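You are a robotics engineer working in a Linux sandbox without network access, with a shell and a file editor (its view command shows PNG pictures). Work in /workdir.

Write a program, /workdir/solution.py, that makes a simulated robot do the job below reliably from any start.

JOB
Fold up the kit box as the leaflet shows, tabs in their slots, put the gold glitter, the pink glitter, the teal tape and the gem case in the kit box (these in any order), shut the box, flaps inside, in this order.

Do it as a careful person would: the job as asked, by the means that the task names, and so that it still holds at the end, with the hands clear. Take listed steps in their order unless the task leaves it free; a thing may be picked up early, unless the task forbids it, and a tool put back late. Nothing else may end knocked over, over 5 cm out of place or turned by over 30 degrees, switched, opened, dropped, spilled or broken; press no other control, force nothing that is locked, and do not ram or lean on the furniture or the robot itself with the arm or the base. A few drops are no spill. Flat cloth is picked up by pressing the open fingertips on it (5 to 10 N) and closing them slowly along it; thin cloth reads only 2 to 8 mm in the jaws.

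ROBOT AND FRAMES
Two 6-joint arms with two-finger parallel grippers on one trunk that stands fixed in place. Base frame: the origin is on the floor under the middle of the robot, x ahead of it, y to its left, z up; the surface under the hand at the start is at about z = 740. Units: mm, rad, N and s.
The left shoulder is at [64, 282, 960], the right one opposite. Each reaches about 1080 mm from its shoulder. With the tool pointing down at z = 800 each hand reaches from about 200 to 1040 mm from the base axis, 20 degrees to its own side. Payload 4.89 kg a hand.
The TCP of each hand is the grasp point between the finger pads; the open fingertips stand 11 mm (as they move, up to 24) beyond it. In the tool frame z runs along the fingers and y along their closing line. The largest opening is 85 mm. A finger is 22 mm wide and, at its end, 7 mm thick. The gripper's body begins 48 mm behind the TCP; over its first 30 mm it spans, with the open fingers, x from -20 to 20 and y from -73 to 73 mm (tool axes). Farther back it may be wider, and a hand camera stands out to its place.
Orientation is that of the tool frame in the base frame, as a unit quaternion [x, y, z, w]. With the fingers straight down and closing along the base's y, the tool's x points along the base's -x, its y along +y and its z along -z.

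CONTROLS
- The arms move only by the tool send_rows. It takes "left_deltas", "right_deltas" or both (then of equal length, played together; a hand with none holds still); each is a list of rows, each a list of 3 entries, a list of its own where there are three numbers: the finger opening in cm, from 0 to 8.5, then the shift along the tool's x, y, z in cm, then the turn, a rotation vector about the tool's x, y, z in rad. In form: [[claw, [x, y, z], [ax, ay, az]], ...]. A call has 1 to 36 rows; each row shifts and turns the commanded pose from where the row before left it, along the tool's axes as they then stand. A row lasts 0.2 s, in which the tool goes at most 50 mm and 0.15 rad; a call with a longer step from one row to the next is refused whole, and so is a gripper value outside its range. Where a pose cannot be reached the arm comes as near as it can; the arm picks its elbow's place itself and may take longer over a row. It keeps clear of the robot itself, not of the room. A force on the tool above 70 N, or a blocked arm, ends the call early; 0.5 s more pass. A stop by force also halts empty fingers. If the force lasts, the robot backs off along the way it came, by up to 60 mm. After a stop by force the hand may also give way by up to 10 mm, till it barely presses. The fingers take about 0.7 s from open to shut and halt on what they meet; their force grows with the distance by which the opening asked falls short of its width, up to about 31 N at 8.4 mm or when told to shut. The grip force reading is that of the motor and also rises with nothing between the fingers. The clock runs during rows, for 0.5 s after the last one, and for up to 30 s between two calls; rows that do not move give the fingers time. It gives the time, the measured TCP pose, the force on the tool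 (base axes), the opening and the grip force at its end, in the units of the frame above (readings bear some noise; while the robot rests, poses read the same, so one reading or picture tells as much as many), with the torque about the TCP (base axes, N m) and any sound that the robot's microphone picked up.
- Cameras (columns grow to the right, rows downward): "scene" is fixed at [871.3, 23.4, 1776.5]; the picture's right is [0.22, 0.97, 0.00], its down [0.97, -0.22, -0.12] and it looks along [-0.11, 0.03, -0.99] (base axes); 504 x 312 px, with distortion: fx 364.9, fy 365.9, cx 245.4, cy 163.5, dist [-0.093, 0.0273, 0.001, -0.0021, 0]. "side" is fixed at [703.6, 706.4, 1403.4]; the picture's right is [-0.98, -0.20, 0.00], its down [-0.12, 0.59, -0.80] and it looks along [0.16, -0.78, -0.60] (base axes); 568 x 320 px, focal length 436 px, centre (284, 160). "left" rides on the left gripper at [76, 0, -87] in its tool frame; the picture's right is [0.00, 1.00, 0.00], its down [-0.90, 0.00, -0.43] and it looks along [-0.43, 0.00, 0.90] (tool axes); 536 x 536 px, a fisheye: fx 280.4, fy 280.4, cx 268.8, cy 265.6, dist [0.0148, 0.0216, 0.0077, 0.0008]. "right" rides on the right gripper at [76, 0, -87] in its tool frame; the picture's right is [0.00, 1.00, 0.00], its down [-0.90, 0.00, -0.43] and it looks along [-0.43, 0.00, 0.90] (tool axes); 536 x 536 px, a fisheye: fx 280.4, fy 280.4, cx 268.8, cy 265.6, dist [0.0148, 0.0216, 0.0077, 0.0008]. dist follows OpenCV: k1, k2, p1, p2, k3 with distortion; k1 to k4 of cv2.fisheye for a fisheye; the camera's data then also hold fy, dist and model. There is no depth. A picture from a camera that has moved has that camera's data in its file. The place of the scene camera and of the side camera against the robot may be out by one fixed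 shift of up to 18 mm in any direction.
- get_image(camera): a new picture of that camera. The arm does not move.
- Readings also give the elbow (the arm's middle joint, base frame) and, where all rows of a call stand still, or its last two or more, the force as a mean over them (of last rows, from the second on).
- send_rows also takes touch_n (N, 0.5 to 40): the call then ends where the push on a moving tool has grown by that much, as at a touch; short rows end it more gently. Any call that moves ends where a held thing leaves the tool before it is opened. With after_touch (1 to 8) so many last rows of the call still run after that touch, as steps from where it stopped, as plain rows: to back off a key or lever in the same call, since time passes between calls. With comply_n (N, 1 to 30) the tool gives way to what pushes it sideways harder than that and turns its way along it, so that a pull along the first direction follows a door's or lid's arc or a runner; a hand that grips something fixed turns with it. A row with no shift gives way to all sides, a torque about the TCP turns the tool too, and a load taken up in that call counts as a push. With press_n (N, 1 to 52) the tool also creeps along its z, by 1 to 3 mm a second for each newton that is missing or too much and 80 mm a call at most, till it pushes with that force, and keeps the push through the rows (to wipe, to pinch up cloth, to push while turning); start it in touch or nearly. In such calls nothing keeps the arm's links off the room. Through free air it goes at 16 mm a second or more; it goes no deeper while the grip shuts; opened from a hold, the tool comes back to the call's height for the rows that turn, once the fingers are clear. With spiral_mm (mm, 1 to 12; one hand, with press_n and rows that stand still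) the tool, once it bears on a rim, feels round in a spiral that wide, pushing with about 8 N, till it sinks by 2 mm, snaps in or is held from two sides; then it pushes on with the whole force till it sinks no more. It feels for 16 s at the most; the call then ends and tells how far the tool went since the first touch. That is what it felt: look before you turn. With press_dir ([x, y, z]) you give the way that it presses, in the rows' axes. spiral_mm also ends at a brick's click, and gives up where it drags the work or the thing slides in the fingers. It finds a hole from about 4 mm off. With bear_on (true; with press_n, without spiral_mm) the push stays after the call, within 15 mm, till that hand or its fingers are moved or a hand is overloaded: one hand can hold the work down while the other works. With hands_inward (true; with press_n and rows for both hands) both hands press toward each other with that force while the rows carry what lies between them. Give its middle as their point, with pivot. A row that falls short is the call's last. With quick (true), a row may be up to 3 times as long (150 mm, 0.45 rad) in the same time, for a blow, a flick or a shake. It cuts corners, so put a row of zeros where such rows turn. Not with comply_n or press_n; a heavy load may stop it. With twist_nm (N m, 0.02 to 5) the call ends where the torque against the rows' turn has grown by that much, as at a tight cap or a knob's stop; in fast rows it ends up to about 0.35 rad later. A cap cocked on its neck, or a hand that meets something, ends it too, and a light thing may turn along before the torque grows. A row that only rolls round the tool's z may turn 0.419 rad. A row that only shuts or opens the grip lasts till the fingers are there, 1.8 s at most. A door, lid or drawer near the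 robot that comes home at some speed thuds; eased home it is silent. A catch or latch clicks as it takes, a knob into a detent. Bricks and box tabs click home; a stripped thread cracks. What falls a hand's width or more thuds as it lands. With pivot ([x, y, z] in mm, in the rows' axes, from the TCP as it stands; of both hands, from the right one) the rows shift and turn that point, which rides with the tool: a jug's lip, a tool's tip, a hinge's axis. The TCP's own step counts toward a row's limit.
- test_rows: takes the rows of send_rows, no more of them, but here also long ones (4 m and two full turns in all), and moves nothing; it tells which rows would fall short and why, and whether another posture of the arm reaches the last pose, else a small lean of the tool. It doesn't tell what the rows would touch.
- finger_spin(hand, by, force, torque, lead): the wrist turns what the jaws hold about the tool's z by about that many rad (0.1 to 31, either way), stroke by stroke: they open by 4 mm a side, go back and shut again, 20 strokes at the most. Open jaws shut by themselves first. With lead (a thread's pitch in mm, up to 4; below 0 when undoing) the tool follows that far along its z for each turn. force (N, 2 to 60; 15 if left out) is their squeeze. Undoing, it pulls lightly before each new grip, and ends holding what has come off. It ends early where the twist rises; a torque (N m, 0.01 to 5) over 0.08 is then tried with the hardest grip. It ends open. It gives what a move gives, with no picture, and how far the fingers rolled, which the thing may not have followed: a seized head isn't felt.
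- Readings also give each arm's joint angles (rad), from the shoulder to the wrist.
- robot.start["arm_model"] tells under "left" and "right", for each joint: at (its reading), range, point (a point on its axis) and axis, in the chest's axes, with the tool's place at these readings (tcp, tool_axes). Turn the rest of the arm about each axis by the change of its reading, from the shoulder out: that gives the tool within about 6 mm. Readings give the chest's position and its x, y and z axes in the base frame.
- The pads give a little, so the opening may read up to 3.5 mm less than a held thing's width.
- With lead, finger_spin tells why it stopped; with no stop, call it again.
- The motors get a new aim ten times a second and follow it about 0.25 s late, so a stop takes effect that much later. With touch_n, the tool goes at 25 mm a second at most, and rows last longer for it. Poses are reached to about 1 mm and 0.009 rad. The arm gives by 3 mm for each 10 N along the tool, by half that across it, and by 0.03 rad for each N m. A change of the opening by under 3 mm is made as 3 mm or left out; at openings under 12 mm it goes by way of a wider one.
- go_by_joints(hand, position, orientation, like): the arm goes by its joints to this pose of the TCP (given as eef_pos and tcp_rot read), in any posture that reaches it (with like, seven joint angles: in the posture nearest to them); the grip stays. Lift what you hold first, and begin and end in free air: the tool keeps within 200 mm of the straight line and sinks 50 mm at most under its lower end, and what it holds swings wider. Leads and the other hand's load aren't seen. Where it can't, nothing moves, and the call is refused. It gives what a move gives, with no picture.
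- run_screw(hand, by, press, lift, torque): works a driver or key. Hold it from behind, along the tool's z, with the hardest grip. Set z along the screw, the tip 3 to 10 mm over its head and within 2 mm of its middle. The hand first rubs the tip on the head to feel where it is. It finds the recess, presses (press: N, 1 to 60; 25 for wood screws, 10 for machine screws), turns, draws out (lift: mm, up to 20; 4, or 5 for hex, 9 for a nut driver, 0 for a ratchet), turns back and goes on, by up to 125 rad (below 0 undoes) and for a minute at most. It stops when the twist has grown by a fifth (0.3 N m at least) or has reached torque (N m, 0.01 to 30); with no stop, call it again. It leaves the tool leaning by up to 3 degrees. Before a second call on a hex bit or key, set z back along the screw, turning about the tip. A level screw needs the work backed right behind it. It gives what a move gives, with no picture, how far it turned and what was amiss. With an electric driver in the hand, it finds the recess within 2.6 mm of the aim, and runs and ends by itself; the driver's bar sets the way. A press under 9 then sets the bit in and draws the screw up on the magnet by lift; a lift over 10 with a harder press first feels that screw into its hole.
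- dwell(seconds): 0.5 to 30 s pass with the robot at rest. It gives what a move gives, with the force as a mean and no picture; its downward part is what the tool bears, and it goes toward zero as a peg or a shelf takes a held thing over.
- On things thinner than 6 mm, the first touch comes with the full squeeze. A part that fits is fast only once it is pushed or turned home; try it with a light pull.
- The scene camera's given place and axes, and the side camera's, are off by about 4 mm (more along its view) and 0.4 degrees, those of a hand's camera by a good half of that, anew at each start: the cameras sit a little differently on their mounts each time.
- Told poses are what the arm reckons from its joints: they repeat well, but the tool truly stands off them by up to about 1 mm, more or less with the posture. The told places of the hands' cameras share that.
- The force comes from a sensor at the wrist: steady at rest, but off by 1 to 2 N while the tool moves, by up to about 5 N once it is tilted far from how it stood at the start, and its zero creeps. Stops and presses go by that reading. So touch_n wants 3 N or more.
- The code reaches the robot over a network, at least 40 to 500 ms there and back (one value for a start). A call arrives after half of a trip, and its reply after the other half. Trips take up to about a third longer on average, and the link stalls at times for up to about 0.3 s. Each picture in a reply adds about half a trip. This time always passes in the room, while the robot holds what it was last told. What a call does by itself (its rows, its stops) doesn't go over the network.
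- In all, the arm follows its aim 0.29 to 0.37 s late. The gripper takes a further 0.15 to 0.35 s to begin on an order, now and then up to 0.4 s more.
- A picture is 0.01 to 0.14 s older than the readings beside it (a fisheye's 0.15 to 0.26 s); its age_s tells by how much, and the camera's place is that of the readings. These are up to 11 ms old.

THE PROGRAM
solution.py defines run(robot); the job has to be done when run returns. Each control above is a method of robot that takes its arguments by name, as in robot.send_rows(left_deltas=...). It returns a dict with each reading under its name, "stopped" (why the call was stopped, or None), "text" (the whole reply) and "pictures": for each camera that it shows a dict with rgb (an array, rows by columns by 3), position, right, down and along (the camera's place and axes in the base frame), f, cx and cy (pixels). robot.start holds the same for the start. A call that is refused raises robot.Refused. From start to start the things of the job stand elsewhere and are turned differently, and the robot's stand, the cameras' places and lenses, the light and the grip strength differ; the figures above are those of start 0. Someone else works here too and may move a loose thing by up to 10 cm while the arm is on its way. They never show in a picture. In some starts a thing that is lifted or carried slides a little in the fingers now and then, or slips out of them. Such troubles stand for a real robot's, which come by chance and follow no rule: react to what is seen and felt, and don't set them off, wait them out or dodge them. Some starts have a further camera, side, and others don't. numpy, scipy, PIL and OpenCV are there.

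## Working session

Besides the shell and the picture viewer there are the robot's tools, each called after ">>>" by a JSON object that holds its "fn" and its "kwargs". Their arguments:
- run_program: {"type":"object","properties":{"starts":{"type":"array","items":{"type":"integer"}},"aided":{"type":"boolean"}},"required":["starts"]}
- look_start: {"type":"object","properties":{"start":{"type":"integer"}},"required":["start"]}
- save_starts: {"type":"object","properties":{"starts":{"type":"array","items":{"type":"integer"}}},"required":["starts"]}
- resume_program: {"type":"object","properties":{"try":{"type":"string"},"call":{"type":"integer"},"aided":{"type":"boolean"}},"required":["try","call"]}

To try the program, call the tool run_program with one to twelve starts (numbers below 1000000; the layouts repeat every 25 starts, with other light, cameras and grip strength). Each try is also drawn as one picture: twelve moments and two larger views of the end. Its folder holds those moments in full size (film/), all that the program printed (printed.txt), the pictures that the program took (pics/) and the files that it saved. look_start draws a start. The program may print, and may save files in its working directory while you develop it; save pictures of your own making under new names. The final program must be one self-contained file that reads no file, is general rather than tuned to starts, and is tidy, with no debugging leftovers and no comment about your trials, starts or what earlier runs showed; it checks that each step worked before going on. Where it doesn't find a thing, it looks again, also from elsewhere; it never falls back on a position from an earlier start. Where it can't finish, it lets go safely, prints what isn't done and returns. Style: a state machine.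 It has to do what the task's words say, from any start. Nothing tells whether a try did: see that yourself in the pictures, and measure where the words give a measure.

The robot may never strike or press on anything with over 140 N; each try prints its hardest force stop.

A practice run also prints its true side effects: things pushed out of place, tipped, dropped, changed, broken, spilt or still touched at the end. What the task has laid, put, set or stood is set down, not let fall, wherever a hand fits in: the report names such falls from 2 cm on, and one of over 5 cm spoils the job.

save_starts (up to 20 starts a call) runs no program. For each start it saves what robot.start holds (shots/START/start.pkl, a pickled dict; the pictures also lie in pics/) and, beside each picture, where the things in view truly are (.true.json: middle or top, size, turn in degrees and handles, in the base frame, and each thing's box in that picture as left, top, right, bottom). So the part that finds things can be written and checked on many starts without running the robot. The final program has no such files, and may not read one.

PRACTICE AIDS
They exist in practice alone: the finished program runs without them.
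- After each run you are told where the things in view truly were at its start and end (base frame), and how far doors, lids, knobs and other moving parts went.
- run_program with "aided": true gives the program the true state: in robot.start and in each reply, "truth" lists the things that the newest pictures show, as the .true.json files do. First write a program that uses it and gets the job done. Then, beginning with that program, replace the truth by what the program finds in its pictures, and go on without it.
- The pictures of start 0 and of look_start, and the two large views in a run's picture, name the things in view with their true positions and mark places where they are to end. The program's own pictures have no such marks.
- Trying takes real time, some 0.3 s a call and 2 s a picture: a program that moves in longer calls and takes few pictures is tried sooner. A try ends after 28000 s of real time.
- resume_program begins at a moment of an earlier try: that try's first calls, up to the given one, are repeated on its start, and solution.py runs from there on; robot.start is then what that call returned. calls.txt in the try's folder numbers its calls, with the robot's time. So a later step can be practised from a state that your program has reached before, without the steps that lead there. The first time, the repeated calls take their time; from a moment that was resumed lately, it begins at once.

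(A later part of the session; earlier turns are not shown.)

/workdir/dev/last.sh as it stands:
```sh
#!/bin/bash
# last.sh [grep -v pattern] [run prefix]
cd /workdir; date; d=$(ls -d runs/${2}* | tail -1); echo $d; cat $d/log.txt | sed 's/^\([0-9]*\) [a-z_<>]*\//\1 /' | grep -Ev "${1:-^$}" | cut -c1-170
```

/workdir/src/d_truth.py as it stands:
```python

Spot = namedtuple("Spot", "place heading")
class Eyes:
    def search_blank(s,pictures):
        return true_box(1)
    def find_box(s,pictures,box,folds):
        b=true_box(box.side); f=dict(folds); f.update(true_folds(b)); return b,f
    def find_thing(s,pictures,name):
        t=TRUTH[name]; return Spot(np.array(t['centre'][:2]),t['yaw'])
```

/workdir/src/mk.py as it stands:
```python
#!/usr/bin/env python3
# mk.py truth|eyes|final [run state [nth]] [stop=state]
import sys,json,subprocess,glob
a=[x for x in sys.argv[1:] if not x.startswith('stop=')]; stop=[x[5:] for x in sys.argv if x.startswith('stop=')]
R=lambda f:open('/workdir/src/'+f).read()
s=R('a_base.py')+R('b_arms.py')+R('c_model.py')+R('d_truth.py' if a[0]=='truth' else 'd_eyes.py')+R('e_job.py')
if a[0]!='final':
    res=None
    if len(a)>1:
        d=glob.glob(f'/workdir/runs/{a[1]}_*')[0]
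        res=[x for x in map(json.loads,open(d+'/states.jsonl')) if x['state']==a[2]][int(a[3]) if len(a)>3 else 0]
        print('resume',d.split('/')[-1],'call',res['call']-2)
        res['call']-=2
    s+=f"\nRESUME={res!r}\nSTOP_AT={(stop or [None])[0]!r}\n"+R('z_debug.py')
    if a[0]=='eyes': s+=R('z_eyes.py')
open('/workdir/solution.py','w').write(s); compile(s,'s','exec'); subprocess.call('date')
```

```bash
/workdir/dev/last.sh ' (pin|lower|look|lay_blank|lift_edge|rise):[0-9]* [^=S]*$'
```

```text
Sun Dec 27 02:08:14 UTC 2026
runs/033_start1
== fold_sides after call 19 t=28
22 press:210 L(18,15,6.7)f(-10,3,38) |0,-1,0
28 lift_edge:412 F(-135,-6,25.1)f(-18,-4,6) L(23,15,7.0)f(5,2,38) |6,-1,0 nS=30
29 lift_edge:414 F(-157,-5,1.0) L(23,15,7.0)f(4,2,39) |6,-1,0 nS=10
30 fold_panel:439 F(-65,-5,22.4)f(-13,-2,16) L(19,15,7.0)f(6,0,39) |2,-1,0 nFE=-28 nS=147 nBE=-27
31 fold_panel:440 F(-62,-5,18.4)f(-4,-0,7) L(19,15,7.0)f(5,0,40) |2,-1,0 nFE=-58 nS=155 nBE=-58
32 fold_panel:441 F(-116,-5,36.5) L(19,15,7.0)f(5,1,40) |2,-1,0 nFE=-31 nS=92 nBE=-31
33 fold_panel:442 F(-131,-5,96.5) L(19,15,7.0)f(4,1,40) |2,-1,0
== lay_blank after call 37 t=77
== fold_sides after call 47 t=95
50 press:210 L(-18,15,6.8)f(-10,3,39) |1,0,0
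56 lift_edge:412 F(137,-6,31.5)f(16,-0,8) L(-17,14,6.8)f(-9,2,41) |1,-1,0 fS=39
57 lift_edge:414 F(158,-5,0.8) L(-17,14,6.8)f(-9,2,41) |1,-1,0 fS=15
58 fold_panel:439 F(67,-5,24.5)f(9,-2,13) L(-17,14,6.8)f(-8,1,40) |1,-1,0 fBE=-22 fFE=-22 fS=145
59 fold_panel:440 F(64,-6,20.3)f(4,-2,7) L(-17,14,6.8)f(-7,1,40) |1,-1,0 fBE=-53 fFE=-53 fS=153
60 fold_panel:441 F(116,-6,37.0) L(-17,14,6.8)f(-7,1,41) |1,-1,0 fBE=-27 fFE=-27 fS=91
61 fold_panel:442 F(132,-5,97.0) L(-17,14,6.8)f(-7,1,40) |1,-1,0
== fold_front_ears after call 65 t=143
68 press:210 L(1,44,7.0)f(-5,2,26) |1,0,0
69 fold_ear:454 F(-122,-105,76.1) L(1,44,7.0)f(-5,1,26) |1,0,0
70 lower:195 F(-122,-105,43.1) L(1,44,7.0)f(-1,-1,24) |1,0,0 nFE=-25 nS=84 TOUCH
!! TROUBLE fold_front_ears something is in the way of the fingers
Traceback (most recent call last):
  File "solution.py", line 889, in run
    try: _run(Spy(robot))
         ~~~~^^^^^^^^^^^^
  File "solution.py", line 799, in run
    state = getattr(job, state)()
  File "solution.py", line 882, in traced
    try: return f(s)
                ~^^^
  File "solution.py", line 531, in fold_front_ears
    self.fold_ear(self.front, end, -1, 150, 0)
    ~~~~~~~~~~~~~^^^^^^^^^^^^^^^^^^^^^^^^^^^^^
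  File "solution.py", line 455, in fold_ear
    arms.lower({hand: [self.ear_pose(end, row, 0, lean, 22)]})
    ~~~~~~~~~~^^^^^^^^^^^^^^^^^^^^^^^^^^^^^^^^^^^^^^^^^^^^^^^^
  File "solution.py", line 196, in lower
    raise Trouble("something is in the way of the fingers")
<run_path>.Trouble: something is in the way of the fingers

== end 155.2
```

```bash
cd /workdir/src; sed -i 's/-5, 50, -EX, 160, 10)/-5, 50, -EX, 152, 14)/; s/lean, 22, 75)/lean, 26, 75)/; s/row, 0, lean, 22)\]/row, 0, lean, 26)]/; s/-1, 0, 0, 22, 90)/-1, 0, 0, 26, 90)/' e_job.py; ./mk.py truth 030 fold_sides
```

```text
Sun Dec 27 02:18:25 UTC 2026
resume 030_start1 call 16
```

>>> {"fn": "resume_program", "kwargs": {"try": "030_start1", "call": 16, "aided": true}}

```text
start 1: the program ran to its end; ended at 704 s after 282 calls; force stops 0; side effects: none; picture: runs/034_start1/film.png
truly, at the start (base frame, mm): kit box middle [773.0, -92.0, 741.0], turned 168.0 degrees; gold glitter middle [987.0, 189.0, 758.0], turned -94.0 degrees; kit box inside top [773.0, -94.0, 743.0], turned 168.0 degrees; pink glitter middle [976.0, 40.0, 758.0], turned -94.0 degrees; teal tape middle [981.0, 114.0, 757.0], turned -94.0 degrees; gem case middle [970.0, -40.0, 757.0], turned -94.0 degrees; kit box right lid wing middle [637.0, -249.0, 741.0], turned to 0.0 degrees (shut 90.0, open 0.0); kit box right back ear middle [645.0, -159.0, 741.0], turned to 0.0 degrees (shut 90.0, open 0.0); kit box lid middle [736.0, -267.0, 741.0], turned to -0.0 degrees (shut 90.0, open 0.0); kit box right side middle [664.0, -69.0, 741.0], turned to -0.0 degrees (shut 90.0, open 0.0); kit box back wall middle [754.0, -182.0, 741.0], turned to -0.0 degrees (shut 90.0, open 0.0); kit box lid flap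 middle [720.0, -347.0, 741.0], turned to 0.0 degrees (shut 90.0, open 0.0); kit box right front ear middle [683.0, 21.0, 741.0], turned to -0.0 degrees (shut 90.0, open 0.0); kit box left lid wing middle [834.0, -290.0, 741.0], turned to 0.0 degrees (shut 90.0, open 0.0); kit box left back ear middle [863.0, -204.0, 741.0], turned to 0.0 degrees (shut 90.0, open 0.0); kit box front wall middle [792.0, -2.0, 741.0], turned to -0.0 degrees (shut 90.0, open 0.0)
truly, at the end (base frame, mm): kit box middle [745.0, 108.0, 741.0], turned -180.0 degrees; gold glitter middle [743.0, 135.0, 753.0], turned 0.0 degrees; pink glitter middle [744.0, 83.0, 753.0], turned 0.0 degrees; teal tape middle [795.0, 106.0, 752.0], turned -90.0 degrees; gem case middle [692.0, 107.0, 752.0], turned 90.0 degrees; kit box wall top middle [745.0, 172.0, 792.0], turned to 78.5 degrees (shut 90.0, open 0.0); kit box lid middle [745.0, 101.0, 792.0], turned to 92.1 degrees (shut 90.0, open 0.0); kit box lid flap middle [745.0, 164.0, 771.0], turned to 87.6 degrees (shut 90.0, open 0.0); kit box inner wall middle [745.0, 168.0, 768.0], turned to 100.6 degrees (shut 90.0, open 0.0); kit box front wall middle [745.0, 175.0, 767.0], turned to 89.5 degrees (shut 90.0, open 0.0); kit box right front ear middle [687.0, 172.0, 767.0], turned to 89.6 degrees (shut 90.0, open 0.0); kit box back wall middle [745.0, 41.0, 767.0], turned to 87.7 degrees (shut 90.0, open 0.0); kit box left front ear middle [802.0, 172.0, 767.0], turned to 89.6 degrees (shut 90.0, open 0.0); kit box right back ear middle [686.0, 45.0, 767.0], turned to 89.4 degrees (shut 90.0, open 0.0); kit box right lid wing middle [663.0, 104.0, 773.0], turned to 90.3 degrees (shut 90.0, open 0.0); kit box right side middle [658.0, 108.0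, 767.0], turned to 89.2 degrees (shut 90.0, open 0.0)
truly, parts that move: kit box right lid wing turns from 90 (shut) to 0 (open) degrees: 0 at the start, 0 to 158.1 on the way, 90.3 at the end; kit box right back ear turns from 90 (shut) to 0 (open) degrees: 0 at the start, -27.9 to 151.6 on the way, 89.4 at the end; kit box lid turns from 90 (shut) to 0 (open) degrees: -0 at the start, -1 to 92.1 on the way, 92.1 at the end; kit box right side turns from 90 (shut) to 0 (open) degrees: -0 at the start, -0 to 146.3 on the way, 89.2 at the end; kit box back wall turns from 90 (shut) to 0 (open) degrees: -0 at the start, -1 to 90.5 on the way, 87.7 at the end; kit box lid flap turns from 90 (shut) to 0 (open) degrees: 0 at the start, 0 to 113.6 on the way, 87.6 at the end; kit box right front ear turns from 90 (shut) to 0 (open) degrees: -0 at the start, -27.9 to 147.3 on the way, 89.6 at the end; kit box left lid wing turns from 90 (shut) to 0 (open) degrees: 0 at the start, 0 to 158.9 on the way, 94.7 at the end
```

```bash
/workdir/dev/last.sh ' (pin|lower|look|lay_blank|lift_edge|rise|fold_panel|fold_ear|press):[0-9]* [^=S]*$'
```

```text
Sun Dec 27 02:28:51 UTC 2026
runs/034_start1
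== fold_sides after call 19 t=28
28 lift_edge:412 F(-135,-6,25.8)f(-19,-2,6) L(23,15,6.6)f(4,0,40) |5,-1,0 nS=31
29 lift_edge:414 F(-157,-4,1.0) L(23,14,6.7)f(3,0,41) |5,-1,0 nS=10
30 fold_panel:439 F(-67,-5,24.7)f(-10,-1,10) L(19,14,6.7)f(4,0,40) |1,-1,0 nFE=-18 nS=143 nBE=-18
31 fold_panel:440 F(-65,-5,23.1)f(-6,-1,7) L(19,14,6.7)f(5,0,39) |1,-1,0 nFE=-28 nS=146 nBE=-28
32 fold_panel:441 F(-116,-5,36.6) L(19,14,6.7)f(4,0,40) |1,-1,0 nFE=-13 nS=87 nBE=-13
== lay_blank after call 37 t=81
== fold_sides after call 47 t=98
56 lift_edge:412 F(137,-7,30.9)f(16,-1,7) L(-17,14,6.7)f(-7,3,40) |-0,-1,0 fS=39
57 lift_edge:414 F(158,-5,0.7) L(-17,14,6.7)f(-6,2,39) |-0,-1,0 fS=15
58 fold_panel:439 F(68,-6,25.8)f(8,-1,7) L(-16,14,6.7)f(-6,3,39) |1,-1,0 fBE=-14 fFE=-14 fS=142
59 fold_panel:440 F(67,-6,24.7)f(6,-2,6) L(-16,14,6.6)f(-5,2,39) |1,-1,0 fBE=-24 fFE=-24 fS=145
60 fold_panel:441 F(116,-6,36.3) L(-16,14,6.6)f(-6,2,40) |1,-1,0 fBE=-10 fFE=-10 fS=86
== fold_front_ears after call 65 t=150
71 fold_ear:456 F(-53,-36,17.9) L(0,45,7.0)f(-4,1,26) |1,0,0 nFE=147
73 fold_ear:459 F(-60,-91,18.1) L(1,45,7.0)f(-3,1,25) |1,0,0 nFE=87 nS=84
77 fold_ear:456 F(53,-36,18.2) L(1,45,6.9)f(-2,0,26) |2,0,0 fFE=144
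79 fold_ear:459 F(59,-91,18.6) L(1,45,6.9)f(-1,1,25) |2,0,0 fFE=85 fS=83
== fold_front_wall after call 84 t=208
93 lift_edge:412 F(1,-158,40.7)f(-0,-9,7) L(2,49,6.6)f(-0,7,23) |2,3,0 WT=13 IW=46
94 lift_edge:414 F(-1,-192,0.8) L(2,48,6.7)f(1,6,25) |2,2,0 WT=0 IW=19
95 fold_front_wall:547 F(-0,-64,73.2)f(1,-2,3) L(2,48,6.7)f(1,6,25) |2,1,0 FW=70 WT=14 IW=68
96 fold_front_wall:549 F(-0,-156,72.0) L(2,48,6.7)f(1,6,25) |2,1,0 FW=32 WT=1 IW=34
97 fold_front_wall:555 F(52,-172,71.4)w43.5 L(2,47,6.8)f(2,5,25) |2,1,0
98 fold_front_wall:556 F(51,-93,75.9)f(-0,-2,1)w43.2 L(2,47,6.8)f(2,4,25) |2,1,0 FW=71 WT=8 IW=56
99 fold_front_wall:557 F(51,-53,56.9)f(0,-1,4)w46.4 L(2,47,6.8)f(1,4,25) |2,1,0 FW=91 WT=13 IW=73 nFE=91 fFE=91
100 fold_front_wall:560 F(51,-52,43.9)f(0,-0,4)w42.0 L(2,47,6.8)f(2,4,25) |2,1,0 FW=86 IW=101
101 fold_front_wall:560 F(51,-52,34.6)f(-2,3,10)w37.1 L(2,47,6.8)f(3,4,25) |2,1,0 FW=90 IW=122
102 fold_front_wall:560 F(51,-52,30.3)f(-3,7,18)w36.5 L(2,47,6.8)f(3,3,24) |2,1,0 WT=22 fS=86
103 fold_front_wall:560 F(51,-53,22.8)f(-3,12,14)w36.5 L(2,46,6.9)f(3,2,24) |2,0,0 WT=38
104 fold_front_wall:560 F(51,-57,18.2)f(-2,-6,2)w27.3 L(3,45,6.9)f(1,0,25) |2,-1,1 WT=42 nS=88 STOP stopped in row 3 (left hand): the held thing left the tool; the comman
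105 fold_front_wall:560 F(52,-62,15.8)f(-3,-1,6)w13.6 L(3,45,6.8)f(1,1,25) |2,-1,0 WT=50
106 grip:202 F(52,-64,14.6)f(1,-4,2)w9.3 L(3,45,6.8)f(1,1,26) |2,-1,0 WT=58
108 fold_front_wall:571 F(52,-62,14.3)f(-2,-1,5)w9.3 L(-54,-62,79.5)f(-0,1,-3) |2,1,0 IW=120
110 press:210 L(-53,-63,61.2)f(-2,3,34) |2,1,0 t1 WT=61
111 fold_front_wall:576 F(53,-63,13.9)f(3,4,1)w9.3 L(-53,-64,60.7)f(-3,3,40) |3,0,0 t1 WT=64 IW=115
112 grip:202 F(53,-64,13.2)w13.3 L(-53,-65,58.8)f(-2,2,41) |3,0,0 t2 WT=88 IW=93 fS=89 heard: click, click
113 fold_front_wall:578 F(53,-63,13.1)w13.3 L(-53,-65,58.8)f(-1,2,40) |3,0,0 t2
115 grip:202 F(53,-64,14.4)w34.5 |3,0,0
== fold_back_ears after call 119 t=281
120 pinch_front_wall:357 F(-0,-63,70.7)w33.9 L(60,171,109.6) |0,0,0
122 grip:202 F(0,-63,24.9)w9.6 |0,0,0
123 carry:366 F(-5,-64,25.1)w9.6 |-5,-1,0
126 fold_ear:456 L(56,36,17.7) |0,0,0 fBE=151
128 fold_ear:459 L(59,92,17.8) |0,0,0 fBE=90
132 fold_ear:456 L(-56,33,17.7) |-1,-0,0 nBE=152
134 fold_ear:459 L(-60,90,17.5) |-1,-0,0 nBE=90
136 grip:202 F(-0,-63,26.0)w33.6 |-1,-0,0 WT=85
== fold_wings after call 140 t=337
149 lift_edge:412 F(0,160,5.7)f(-12,-5,41) L(125,199,26.4)f(15,1,8) |1,0,0 fW=44
150 lift_edge:414 F(0,160,5.7)f(-11,-5,41) L(147,198,0.5) |1,0,0 fW=18
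151 fold_panel:439 F(3,160,5.7)f(-11,-4,41) L(64,198,14.5)f(2,2,3) |4,1,0 fW=159
153 fold_panel:441 F(3,160,5.8)f(-10,-4,41) L(109,198,30.7) |4,1,0 fW=95
== fold_wings after call 158 t=385
159 pinch_front_wall:357 F(0,-62,71.2)w33.9 L(0,235,130.9) |0,0,0
161 grip:202 F(0,-63,25.4)w9.6 |0,1,0 IW=96
162 carry:366 F(47,-63,25.2)w9.6 |48,1,0
163 grip:202 F(0,-63,26.3)w33.6 |1,0,0
174 lift_edge:412 F(5,160,5.6)f(4,-3,38) L(-122,199,20.2)f(-19,5,6) |5,0,0 nW=30
175 lift_edge:414 F(5,160,5.6)f(2,-3,40) L(-146,198,0.1) |5,0,0 nW=10
176 fold_panel:439 F(-2,160,5.6)f(3,-2,40) L(-64,198,13.8)f(-2,-2,3) |-2,-0,1 nW=158
178 fold_panel:441 F(-2,161,5.6)f(2,-3,39) L(-109,197,29.9) |-2,-0,1 nW=94
== fold_flap after call 183 t=446
192 lift_edge:412 F(1,159,5.9)f(-9,-7,40) L(1,284,24.5)f(-2,18,9) |1,-1,0 FL=37
193 lift_edge:414 F(1,159,5.9)f(-9,-7,40) L(-0,303,0.5) |1,-1,0 FL=14
194 fold_panel:439 F(1,160,5.9)f(-9,-7,41) L(0,240,30.6)f(1,4,1) |1,0,-0 FL=113
196 fold_panel:441 F(1,160,5.9)f(-9,-7,41) L(-0,266,29.2) |2,0,-0 FL=71
197 fold_panel:442 F(2,160,5.9)f(-9,-7,40) L(0,282,89.9) |2,0,-0 FL=60
== raise_back_wall after call 201 t=483
202 pinch_front_wall:357 F(-1,-63,70.9)w33.9 L(-40,219,150.3) |0,0,0
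204 grip:202 F(-0,-63,25.0)w9.6 |0,0,0
205 carry:366 F(-54,-62,24.9)w9.6 |-54,1,-1
206 raise_back_wall:642 L(-81,191,65.3)w29.9 |-0,1,0
208 grip:202 L(-81,190,19.4)w3.2 |-0,1,0 nW=90
209 raise_back_wall:647 L(-81,177,61.1)w2.9 |-0,1,0 WT=82
210 grip:202 L(-81,177,61.6)w29.9 |-0,1,0
212 raise_back_wall:650 L(1,280,49.2) |-0,1,0 IW=99
214 raise_back_wall:652 L(0,69,151.6) |-0,1,0 LID=20
215 raise_back_wall:653 F(-1,-63,24.8)w9.6 L(0,69,151.8) |-0,1,0
216 raise_back_wall:654 L(0,271,128.9) |-0,1,0
217 raise_back_wall:656 L(-90,445,198.3) |-0,1,0 BW=38
218 carry:366 F(63,105,24.9)w9.6 |-1,105,-90
219 grip:202 F(0,-63,26.1)w34.8 |0,0,0
222 look:330 F(-109,31,213.7) L(110,31,214.3) |0,0,0 LID=8
== pack after call 224 t=544
226 pack:714 F(-190,-228,87.9)w69.9 L(340,91,200.5) |0,0,0
228 pack:719 F(-190,-235,49.7)w56.0 |0,0,0
230 grip:202 F(-189,-243,12.1)w37.7 |0,0,0
231 pack:729 F(-1,-27,76.1)w37.7 |0,0,0 gold[-1,-26,83]t12
232 pack:730 F(-1,-26,9.8)w37.7 |0,0,0 gold[-1,-26,16]t12 TOUCH
233 grip:202 F(-1,-26,11.0)w46.4 |0,0,0 gold[-1,-25,13]t0
== pack after call 237 t=567
239 pack:714 F(-43,-201,90.7)w70.5 L(339,91,200.4) |0,0,0
241 pack:719 F(-42,-218,52.3)w56.3 |0,0,0
243 grip:202 F(-41,-235,15.4)w38.0 |0,0,0
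244 pack:729 F(1,18,81.9)w38.0 |0,0,0 pink[0,21,86]t24
245 pack:730 F(0,18,15.3)w38.0 |0,0,0 pink[0,20,19]t24 TOUCH
246 grip:202 F(1,18,16.4)w46.4 |0,0,0 pink[0,25,13]t0
== pack after call 250 t=589
252 pack:714 F(-114,-217,88.3)w69.9 L(340,91,199.9) |0,0,0
254 pack:719 F(-114,-228,51.5)w60.0 |0,0,0
256 grip:202 F(-113,-239,12.8)w39.7 |0,0,0
257 pack:729 F(54,3,78.4)w39.7 |0,0,0 teal[53,3,83]t16
258 pack:730 F(55,3,12.2)w39.7 |1,-0,0 teal[52,3,17]t11 TOUCH
259 grip:202 F(55,3,13.9)w49.9 |1,-0,0 teal[51,3,12]t0
== pack after call 263 t=614
265 pack:714 F(-341,88,199.8) L(36,-196,88.7)w69.9 |0,0,0
267 pack:719 L(38,-212,52.7)w67.3 |0,0,0
269 grip:202 L(39,-229,14.4)w49.9 |0,0,0
270 pack:729 L(-58,2,80.2)w49.9 |0,0,0 gem [-56,2,84]t24
271 pack:730 L(-58,2,14.3)f(1,0,2)w49.9 |0,0,0 gem [-55,2,18]t24 TOUCH
272 grip:202 L(-58,2,15.9)w58.0 |0,0,0 gem [-52,2,12]t0
== shut_lid after call 276 t=638
277 pinch_front_wall:357 F(0,-63,70.9)w33.9 L(338,90,199.5) |0,0,0
279 grip:202 F(0,-63,24.5)w9.6 |0,0,0
280 carry:366 F(-169,-1,24.5)w9.6 |-105,0,90 gold[-1,-26,13]t0 pink[-1,25,13]t0 teal[51,3,12]t0 gem [-53,1,12]t0
281 grip:202 F(1,-63,25.6)w34.5 |-0,1,-0 WT=78
283 shut_lid:768 F(0,-55,65.8)f(-0,-2,1)w40.3 L(0,236,45.7)f(3,-1,0)w80.0 |-0,1,-0
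285 shut_lid:772 F(2,-56,60.8)f(0,-3,12)w40.9 L(-1,38,67.7)f(2,-0,1)w80.3 |0,0,0 LID=53 BW=90
286 shut_lid:774 F(-0,-55,64.8)f(-0,-2,1)w40.0 |0,0,0
287 shut_lid:775 F(-0,-115,70.3)w40.0 |0,-1,0
288 shut_lid:777 L(-1,35,63.8)f(3,1,2)w80.3 |0,-3,0 gold[-2,-26,13]t0 pink[-1,25,13]t0 teal[50,3,12]t0 gem [-53,1,12]t0 LID=59
289 shut_lid:778 F(0,-89,109.1)w40.0 |0,-3,0
290 shut_lid:779 F(1,-59,77.5)f(-0,-3,1)w40.0 |0,-1,0 LID=65 BW=87 FL=105
291 shut_lid:781 F(0,-63,58.9)f(0,-4,-1)w40.0 L(-0,31,58.2)f(2,2,3)w81.2 |0,0,0 pink[-1,25,13]t0 gem [-53,1,12]t0 LID=75
292 shut_lid:783 F(0,-101,67.7)w40.0 |0,-2,0 FL=96
293 shut_lid:784 L(-0,28,46.9)f(1,2,2)w80.3 |0,-3,0 pink[-1,25,13]t0 gem [-53,1,12]t0 LID=91 FL=89
294 shut_lid:785 F(0,-101,67.5)w40.0 L(-0,28,46.5)w80.3 |0,-3,0
295 shut_lid:786 L(-0,38,115.6)w80.0 |0,-3,0
== end 704.1
```

```bash
cd /workdir; ls; ls src dev runs | head -120; wc -l src/*.py
```

```text
__pycache__
dev
pics
runs
shots
solution.py
src
start0
v
dev:
cam.py
e1.py
e2.py
e3.py
e4.py
e5.py
e6.py
e7.py
last.sh
layouts.py
lib0.py
lib1.py
mk.sh
p2.py
p3.py

runs:
003_start0
004_start0
005_start0
006_start0
007_start0
008_start0
009_start0
010_start0
011_start0
012_start0
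013_start0
014_start0
015_start0
016_start0
017_start0
018_start0
019_start0
020_start0
021_start0
022_start0
023_start0
024_start0
025_start0
026_start0
027_start0
028_start1
029_start1
030_start1
031_start1
032_start1
033_start1
034_start1

src:
a_base.py
b_arms.py
c_model.py
d_truth.py
e_job.py
mk.py
z_debug.py
   86 src/a_base.py
  147 src/b_arms.py
   56 src/c_model.py
    9 src/d_truth.py
  501 src/e_job.py
   16 src/mk.py
   90 src/z_debug.py
  905 total
```

```bash
cd /workdir/src; cat a_base.py b_arms.py
```

```text
"""Fold the kit box, put the four craft things in it and shut it.

Lengths are in mm, angles in degrees, forces in N. Work on the box is written in the box's own
frame: the origin is on the table under the middle of its floor, y points to the lid, z up, and x
to the side that is farther from the robot. The hand at the front wall's end is `front`, the hand
at the lid's end is `rear`.
"""
import re
from collections import Counter, namedtuple

import cv2
import numpy as np
from scipy.spatial.transform import Rotation

EX, EY, EZ = np.eye(3)
TABLE = 740.0
HANDS = {"left": 1, "right": -1}
FINGER = 11.0  # half of a finger's width

Pose = namedtuple("Pose", "position rotation width")


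class Trouble(Exception):
    """A step did not go as it should."""


def sin(degrees):
    return np.sin(np.radians(degrees))


def cos(degrees):
    return np.cos(np.radians(degrees))


def unit(vector):
    return np.asarray(vector, float) / np.linalg.norm(vector)


def wrap(degrees):
    return (degrees + 180) % 360 - 180


def tip_length(width):
    """How far the fingertips stand beyond the TCP at this opening."""
    return np.sqrt(57.5 ** 2 - (37 - (85.4 - min(width, 85)) / 2) ** 2) - 33


class Frame:
    """A frame on the table. Its y has the given heading; side -1 mirrors its x."""

    def __init__(self, x, y, heading, side=1):
        self.x, self.y, self.heading, self.side = x, y, heading, side
        self.origin = np.array([x, y, TABLE])
        self.axes = np.array([[side * sin(heading), cos(heading), 0],
                              [-side * cos(heading), sin(heading), 0],
                              [0, 0, 1]])

    def to_base(self, points):
        return self.origin + np.asarray(points, float) @ self.axes.T

    def from_base(self, points):
        return (np.asarray(points, float) - self.origin) @ self.axes

    def moved(self, dx=0.0, dy=0.0, turn=0.0):
        """The frame shifted along its own axes and turned about its origin."""
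        x, y, _ = self.to_base([dx, dy, 0])
        return Frame(x, y, self.heading + turn, self.side)

    def steps_to(self, goal):
        """Frames on the straight way to the goal, the goal included."""
        turn = wrap(goal.heading - self.heading)
        parts = np.linspace(0, 1, int(abs(turn) / 6) + 2)[1:]
        return [Frame(self.x + k * (goal.x - self.x), self.y + k * (goal.y - self.y),
                      self.heading + k * turn, self.side) for k in parts]

    def tool(self, tip, camera=-EX, lean=0.0, toward=None, width=0.0):
        """The pose with the middle of the fingertips at `tip` and the hand's camera on the side
        `camera`. The hand leans from the upright to the side `toward`, by default the camera's."""
        z = self.axes @ (-sin(lean) * (camera if toward is None else toward) - cos(lean) * EZ)
        x = self.axes @ camera
        x = unit(x - z * (x @ z))
        rotation = Rotation.from_matrix(np.column_stack([x, np.cross(z, x), z]))
        return Pose(self.to_base(tip) - z * tip_length(width), rotation, width)


BASE = Frame(0, 0, 90)


# ---------------------------------------------------------------------------------------- the arms

class Arms:
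    """Moves the hands through poses and keeps their last readings."""

    MAX_STRETCH = 805

    def __init__(self, robot):
        self.robot = robot
        self.reading = robot.start
        self.clicks = 0
        self.aim = {}
        for hand in HANDS:
            self.aim[hand] = self.measured(hand, min(85.0, self.opening(hand)))

    def opening(self, hand):
        return self.reading[hand + "_width"]

    def force(self, hand):
        return np.array(self.reading[hand + "_contact_force"])

    def measured(self, hand, width=None):
        return Pose(np.array(self.reading[hand + "_eef_pos"]),
                    Rotation.from_quat(self.reading[hand + "_tcp_rot"]),
                    self.aim[hand].width if width is None else width)

    def tip(self, hand):
        pose = self.measured(hand)
        return pose.position + pose.rotation.apply(EZ) * tip_length(self.opening(hand))

    @staticmethod
    def stretch(hand, pose):
        """The distance that upper arm and forearm have to span for this pose."""
        along = pose.rotation.apply(EZ)
        wrist = pose.position - 242 * along - [60, 420 * HANDS[hand], 960]
        offset = np.arcsin(min(1.0, 134 / np.hypot(wrist[0], wrist[1])))
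        bearing = np.arctan2(wrist[1], wrist[0]) + HANDS[hand] * offset
        ahead = np.array([np.cos(bearing), np.sin(bearing), 0])
        wrist = wrist - 100 * unit(np.cross(along, np.cross(EZ, ahead)))
        return np.hypot(wrist @ ahead, wrist[2])

    def reaches(self, hand, *poses):
        return all(self.stretch(hand, pose) <= self.MAX_STRETCH for pose in poses)

    def note(self, reading):
        self.reading = reading
        self.clicks += sum(line.count("click") for line in reading["text"].splitlines()
                           if line.startswith("heard"))

    def send(self, rows, **options):
        """Plays the rows; returns why they stopped early, or an empty string."""
        deltas = {hand + "_deltas": hand_rows for hand, hand_rows in rows.items()}
        self.note(self.robot.send_rows(**deltas, **options))
        if any("out of reach" in key for key in self.reading):
            return "out of reach"
        return self.reading["stopped"] or ""

    def plan(self, paths, speed, turn_rate):
        """Rows for all hands, in step with each other, and the waypoint that each row leads to."""
        rows, leads_to = {hand: [] for hand in paths}, []
        now = {hand: self.aim[hand] for hand in paths}
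        for index in range(max(map(len, paths.values()))):
            goal = {hand: path[min(index, len(path) - 1)] for hand, path in paths.items()}
            shift = {hand: goal[hand].position - now[hand].position for hand in paths}
            turn = {hand: (now[hand].rotation.inv() * goal[hand].rotation).as_rotvec()
                    for hand in paths}
            seconds = max(max(np.linalg.norm(shift[hand]) / speed,
                              np.linalg.norm(turn[hand]) / turn_rate) for hand in paths)
            count = int(seconds / 0.2) + 1
            for hand in paths:
                for k in range(count):
                    axes = now[hand].rotation * Rotation.from_rotvec(turn[hand] * k / count)
                    rows[hand].append([goal[hand].width / 10,
                                       (axes.inv().apply(shift[hand]) / count / 10).tolist(),
                                       (turn[hand] / count).tolist()])
            leads_to += [index] * count
            now = goal
        return rows, leads_to

    def move(self, paths, speed=200, rest=1, carrying=False, **options):
        """Moves each hand through its list of poses. Returns whether a touch ended the move."""
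        rows, leads_to = self.plan(paths, speed, 0.65)
        for hand, path in paths.items():
            rows[hand] += [[path[-1].width / 10, [0, 0, 0], [0, 0, 0]]] * rest
        for first in range(0, len(leads_to) + rest, 36):
            stop = self.send({hand: rows[hand][first:first + 36] for hand in paths}, **options)
            if not stop:
                continue
            number = re.search(r"row (\d+)", stop)
            row = min(first + (int(number.group(1)) - 1 if number else 0), len(leads_to) - 1)
            for hand in paths:
                self.aim[hand] = self.measured(hand, rows[hand][row][0] * 10)
            if "as much as was asked" in stop:
                return True
            if carrying or "left the tool" not in stop:
                raise Trouble(stop)
            # Card that slides off an open finger reads as a loss of grip: go on.
            remainder = {hand: path[min(leads_to[row], len(path) - 1):]
                         for hand, path in paths.items()}
            return self.move(remainder, speed, rest, **options)
        for hand, path in paths.items():
            self.aim[hand] = path[-1]
        return False

    def lower(self, paths):
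        """A slow move that should touch nothing."""
        if self.move(paths, touch_n=6):
            raise Trouble("something is in the way of the fingers")

    def shifted(self, hand, offset):
        return self.aim[hand]._replace(position=self.aim[hand].position + offset)

    def grip(self, width, *hands):
        self.move({hand: [self.aim[hand]._replace(width=width)] for hand in hands}, rest=3)

    def press(self, force, *hands, path=None):
        """Presses straight down and goes on pressing; with a path, drags what lies under the tips."""
        down = self.aim[hands[0]].rotation.inv().apply(-EZ).tolist()
        if path:
            self.move(path, speed=60, press_n=force, press_dir=down)
        else:
            self.move({hand: [self.aim[hand]] for hand in hands}, rest=4,
                      press_n=force, press_dir=down, bear_on=len(hands) == 1)
        for hand in hands:
            self.aim[hand] = self.measured(hand)

    def rise(self, height, *hands):
        """Takes hands straight up, till their tips are at least this high over the table."""
        self.move({hand: [self.shifted(hand, EZ * max(0, TABLE + height - self.tip(hand)[2]))]
                   for hand in hands})
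        self.settle(*hands)

    def settle(self, *hands):
        """Takes over the measured pose of free hands where it has parted from the aim."""
        for hand in hands:
            pose, aim = self.measured(hand), self.aim[hand]
            if (np.linalg.norm(pose.position - aim.position) > 1
                    or (pose.rotation.inv() * aim.rotation).magnitude() > 0.012):
                self.aim[hand] = pose

    def wait(self, seconds):
        self.note(self.robot.dwell(seconds=seconds))

    def picture(self, camera):
        return self.robot.get_image(camera=camera)["pictures"][camera]
```

```bash
cd /workdir/src; cat c_model.py d_truth.py z_debug.py mk.py
```

```text
# ------------------------------------------------------------------------- the box and the things

Panel = namedtuple("Panel", "parent hinge outward outline")
NEAR, FAR = -1, 1


def both_halves(*corners):
    return list(corners) + [(-x, y) for x, y in reversed(corners)]


def blank_panels():
    """The panels as they lie in the flat blank, parents first."""
    panels = {
        "floor": Panel(None, (0, 0), EY, both_halves((86.5, -66.5), (86.5, 66.5))),
        "front wall": Panel("floor", (0, -66.5), -EY, both_halves((87.5, -116.5), (87.5, -66.5))),
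        "wall top": Panel("front wall", (0, -116.5), -EY, both_halves((84, -123.4), (84, -116.5))),
        "inner wall": Panel("wall top", (0, -123.4), -EY, both_halves((81, -170.5), (84, -123.4))),
        "back wall": Panel("floor", (0, 66.5), EY, both_halves((87.5, 66.5), (87.5, 116.6))),
        "lid": Panel("back wall", (0, 116.6), EY, both_halves((83, 116.6), (83, 239.6))),
        "flap": Panel("lid", (0, 239.6), EY, both_halves((78, 239.6), (66, 282))),
    }
    pairs = {
        "side": (None, (86.5, 0), EX, [(86.5, -63.2), (136.5, -63.2), (136.5, 63.4), (86.5, 63.4)]),
        "front ear": ("side", (0, -63.2), -EY,
                      [(89.5, -122), (126, -122), (136, -102), (136, -63.2), (89.5, -63.2)]),
        "back ear": ("side", (0, 63.4), EY,
                     [(89.5, 63.4), (136, 63.4), (136, 100), (126, 119), (89.5, 119)]),
        "wing": ("lid", (82, 0), EX, [(82, 122), (93, 123.5), (100, 128), (110, 140), (120, 157),
                                      (125.5, 170), (125.5, 217), (82, 233)]),
    }
    for kind, (parent, hinge, outward, outline) in pairs.items():
        for end in (NEAR, FAR):
            panels[paired(kind, end)] = Panel(
                paired(parent, end) if parent == "side" else parent or "floor",
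                (end * hinge[0], hinge[1]), outward * [end, 1, 1],
                [(end * x, y) for x, y in outline])
    return panels


def paired(kind, end):
    return ("near " if end == NEAR else "far ") + kind


PANELS = blank_panels()

# length, width and height, and the place in the box; the pots go in first, in the middle
Thing = namedtuple("Thing", "length width height place")
THINGS = {
    "gold glitter": Thing(38, 38, 20, (0, -24)),
    "pink glitter": Thing(38, 38, 20, (0, 26)),
    "teal tape": Thing(42, 42, 18, (50, 2)),
    "gem case": Thing(50, 34, 18, (-50, 2)),
}
BOARD = 8.0  # height of the board that the things stand on

Spot = namedtuple("Spot", "place heading")
class Eyes:
    def search_blank(s,pictures):
        return true_box(1)
    def find_box(s,pictures,box,folds):
        b=true_box(box.side); f=dict(folds); f.update(true_folds(b)); return b,f
    def find_thing(s,pictures,name):
        t=TRUTH[name]; return Spot(np.array(t['centre'][:2]),t['yaw'])

# ---- debug layer
import sys, json, traceback
TRUTH={}; JOB=[None]; CALL=[0]; FRESH={}
SH={'front wall':'FW','wall top':'WT','inner wall':'IW','back wall':'BW','lid':'LID','flap':'FL','side':'S','front ear':'FE','back ear':'BE','wing':'W'}
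def short(n):
    return n[0]+SH[n.split(' ',1)[1]] if n.startswith(('near','far')) else SH.get(n,n)
def log(*a):
    with open('log.txt','a') as f: f.write(' '.join(str(x) for x in a)+'\n')
def true_box(side):
    b=TRUTH['kit box']; yaw=b['yaw']
    for n in('kit box front wall','kit box wall top','kit box inner wall','kit box back wall','kit box lid'):
        if n in TRUTH and FRESH[n]==FRESH['kit box'] and abs(b.get('tilt',0))<2:
            a=TRUTH[n]['axis']; y2=np.degrees(np.arctan2(a[1],a[0])); yaw+=((y2-yaw+90)%180-90)/2; break
    return Frame(b['centre'][0],b['centre'][1],yaw+90,side)
def true_folds(b):
    o={}
    for n,t in TRUTH.items():
        if 'now' in t and n.startswith('kit box'):
            k=n[8:].replace('lid flap','flap').replace('lid wing','wing')
            k=k.replace('left','near' if b.side==1 else 'far').replace('right','far' if b.side==1 else 'near')
            o[k]=t['now']
    return o
class Spy:
    def __init__(s,r): s.r=r; s.start=r.start; s.Refused=r.Refused; s.take(r.start); s.last=r.start; s.seen={}
    def take(s,r):
        for t in r.get('truth',[]): TRUTH[t['name']]=t; FRESH[t['name']]=CALL[0]
    def get_image(s,**k):
        CALL[0]+=1; r=s.r.get_image(**k); s.take(r); j=JOB[0]
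        with open('looks.jsonl','a') as f:
            f.write(json.dumps(dict(call=CALL[0],camera=k['camera'],where=s.where(),truth=TRUTH,fresh=FRESH,side=j.box.side if j.box else 0,folds={a:float(b) for a,b in j.folds.items()},prior=[float(v) for v in(j.box.x,j.box.y,j.box.heading)] if j.box else None,packed=list(j.packed)))+'\n')
        return r
    def where(s):
        fs=[f for f in traceback.extract_stack() if f.name not in('send','move','where','wait','note','send_rows','dwell','get_image','picture','run','_run','<listcomp>','<module>','traced')]
        fs=[f for f in fs if f.filename==fs[-1].filename]
        return '/'.join(f.name for f in fs[-2:])+f':{fs[-1].lineno}'
    def send_rows(s,**k): return s.note(s.r.send_rows(**k),k)
    def dwell(s,**k): return s.note(s.r.dwell(**k),k)
    def note(s,r,k):
        CALL[0]+=1; s.take(r); j=JOB[0]; b=j.box or BASE; o=[]
        for h in HANDS:
            p=np.array(r[h+'_eef_pos']); w=r[h+'_width']; q=b.from_base(p+Rotation.from_quat(r[h+'_tcp_rot']).apply(EZ)*tip_length(w)); f=np.array(r[h+'_contact_force'])@b.axes
            if h+'_deltas' in k or np.linalg.norm(f)>5 or 'seconds' in k:
                o.append(f"{'F' if h==j.front else 'L' if h==j.rear else h[0]}({q[0]:.0f},{q[1]:.0f},{q[2]:.1f})"+(f"f({f[0]:.0f},{f[1]:.0f},{f[2]:.0f})" if np.linalg.norm(f)>2 else '')+(f"w{w:.1f}" if w>.5 else ''))
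        if 'kit box' in TRUTH and j.box:
            t=true_box(b.side); c=b.from_base(t.origin); o.append(f"|{c[0]:.0f},{c[1]:.0f},{wrap(t.heading-b.heading):.0f}"+(f" t{TRUTH['kit box']['tilt']}" if TRUTH['kit box'].get('tilt') else ''))
            now={short(n):v for n,v in true_folds(b).items()}
            for n in THINGS:
                if n in TRUTH:
                    if np.linalg.norm(np.array(TRUTH[n]['centre'])-s.seen.get(n,0))>2.5:
                        if n in s.seen: o.append(n[:4]+str(np.round(t.from_base(TRUTH[n]['centre'])).astype(int).tolist()).replace(' ','')+f"t{TRUTH[n].get('tilt',0)}")
                        s.seen[n]=np.array(TRUTH[n]['centre'])
            for n,v in now.items():
                if abs(v-s.seen.get(n,0))>2.5: o.append(f"{n}={v:.0f}"); s.seen[n]=v
        if r['stopped']: o.append('TOUCH' if 'as much as' in r['stopped'] else 'STOP '+r['stopped'][:70])
        o+=[l for l in r['text'].split('\n') if not l.startswith(('left','right','chest','time','stopped','stops so'))]
        log(f"{CALL[0]} {s.where()}",*o); s.last=r
        return r
def snapshot(job,state):
    d={k:getattr(job,k) for k in('front','rear','work_x','roomy_x','folds','packed')}
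    d.update(state=state,call=CALL[0],box=job.box and [job.box.x,job.box.y,job.box.heading,job.box.side],board=job.board and [list(v) for v in job.board],truth=TRUTH)
    with open('states.jsonl','a') as f: f.write(json.dumps(d,default=float)+'\n')
    log(f"== {state} after call {CALL[0]} t={job.arms.reading['time']:.0f}")
_init=Job.__init__
def init(s,robot):
    JOB[0]=s; _init(s,robot)
    if RESUME:
        d=RESUME; CALL[0]=d['call']
        for k in('front','rear','work_x','roomy_x','folds','packed'): setattr(s,k,d[k])
        for k,v in d['truth'].items(): TRUTH.setdefault(k,v); FRESH.setdefault(k,-1)
        s.box=Frame(*d['box']); s.board=tuple(np.array(v) for v in d['board'])
        for h in HANDS: s.arms.aim[h]=s.arms.aim[h]._replace(width=0)
        s.survey=lambda:(s.look(),d['state'])[1]
Job.__init__=init
def traced(name):
    f=getattr(Job,name)
    def traced(s):
        snapshot(s,name)
        if name==STOP_AT: raise SystemExit
        try: return f(s)
        except Trouble as e: log('!! TROUBLE',name,e); raise
    setattr(Job,name,traced)
for _n in dir(Job):
    if _n in('survey','lay_blank','raise_back_wall','pack','shut_lid','tuck_flap','inspect','recover','roll_inner_wall','turn_box') or (_n.startswith('fold_') and _n not in('fold_ear','fold_panel')): traced(_n)
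_run=run
def run(robot):
    try: _run(Spy(robot))
    except SystemExit: log('stopped as asked')
    except Exception: log(traceback.format_exc()[-900:])
    log('== end',JOB[0].arms.reading['time'])
#!/usr/bin/env python3
# mk.py truth|eyes|final [run state [nth]] [stop=state]
import sys,json,subprocess,glob
a=[x for x in sys.argv[1:] if not x.startswith('stop=')]; stop=[x[5:] for x in sys.argv if x.startswith('stop=')]
R=lambda f:open('/workdir/src/'+f).read()
s=R('a_base.py')+R('b_arms.py')+R('c_model.py')+R('d_truth.py' if a[0]=='truth' else 'd_eyes.py')+R('e_job.py')
if a[0]!='final':
    res=None
    if len(a)>1:
        d=glob.glob(f'/workdir/runs/{a[1]}_*')[0]
        res=[x for x in map(json.loads,open(d+'/states.jsonl')) if x['state']==a[2]][int(a[3]) if len(a)>3 else 0]
        print('resume',d.split('/')[-1],'call',res['call']-2)
        res['call']-=2
    s+=f"\nRESUME={res!r}\nSTOP_AT={(stop or [None])[0]!r}\n"+R('z_debug.py')
    if a[0]=='eyes': s+=R('z_eyes.py')
open('/workdir/solution.py','w').write(s); compile(s,'s','exec'); subprocess.call('date')
```

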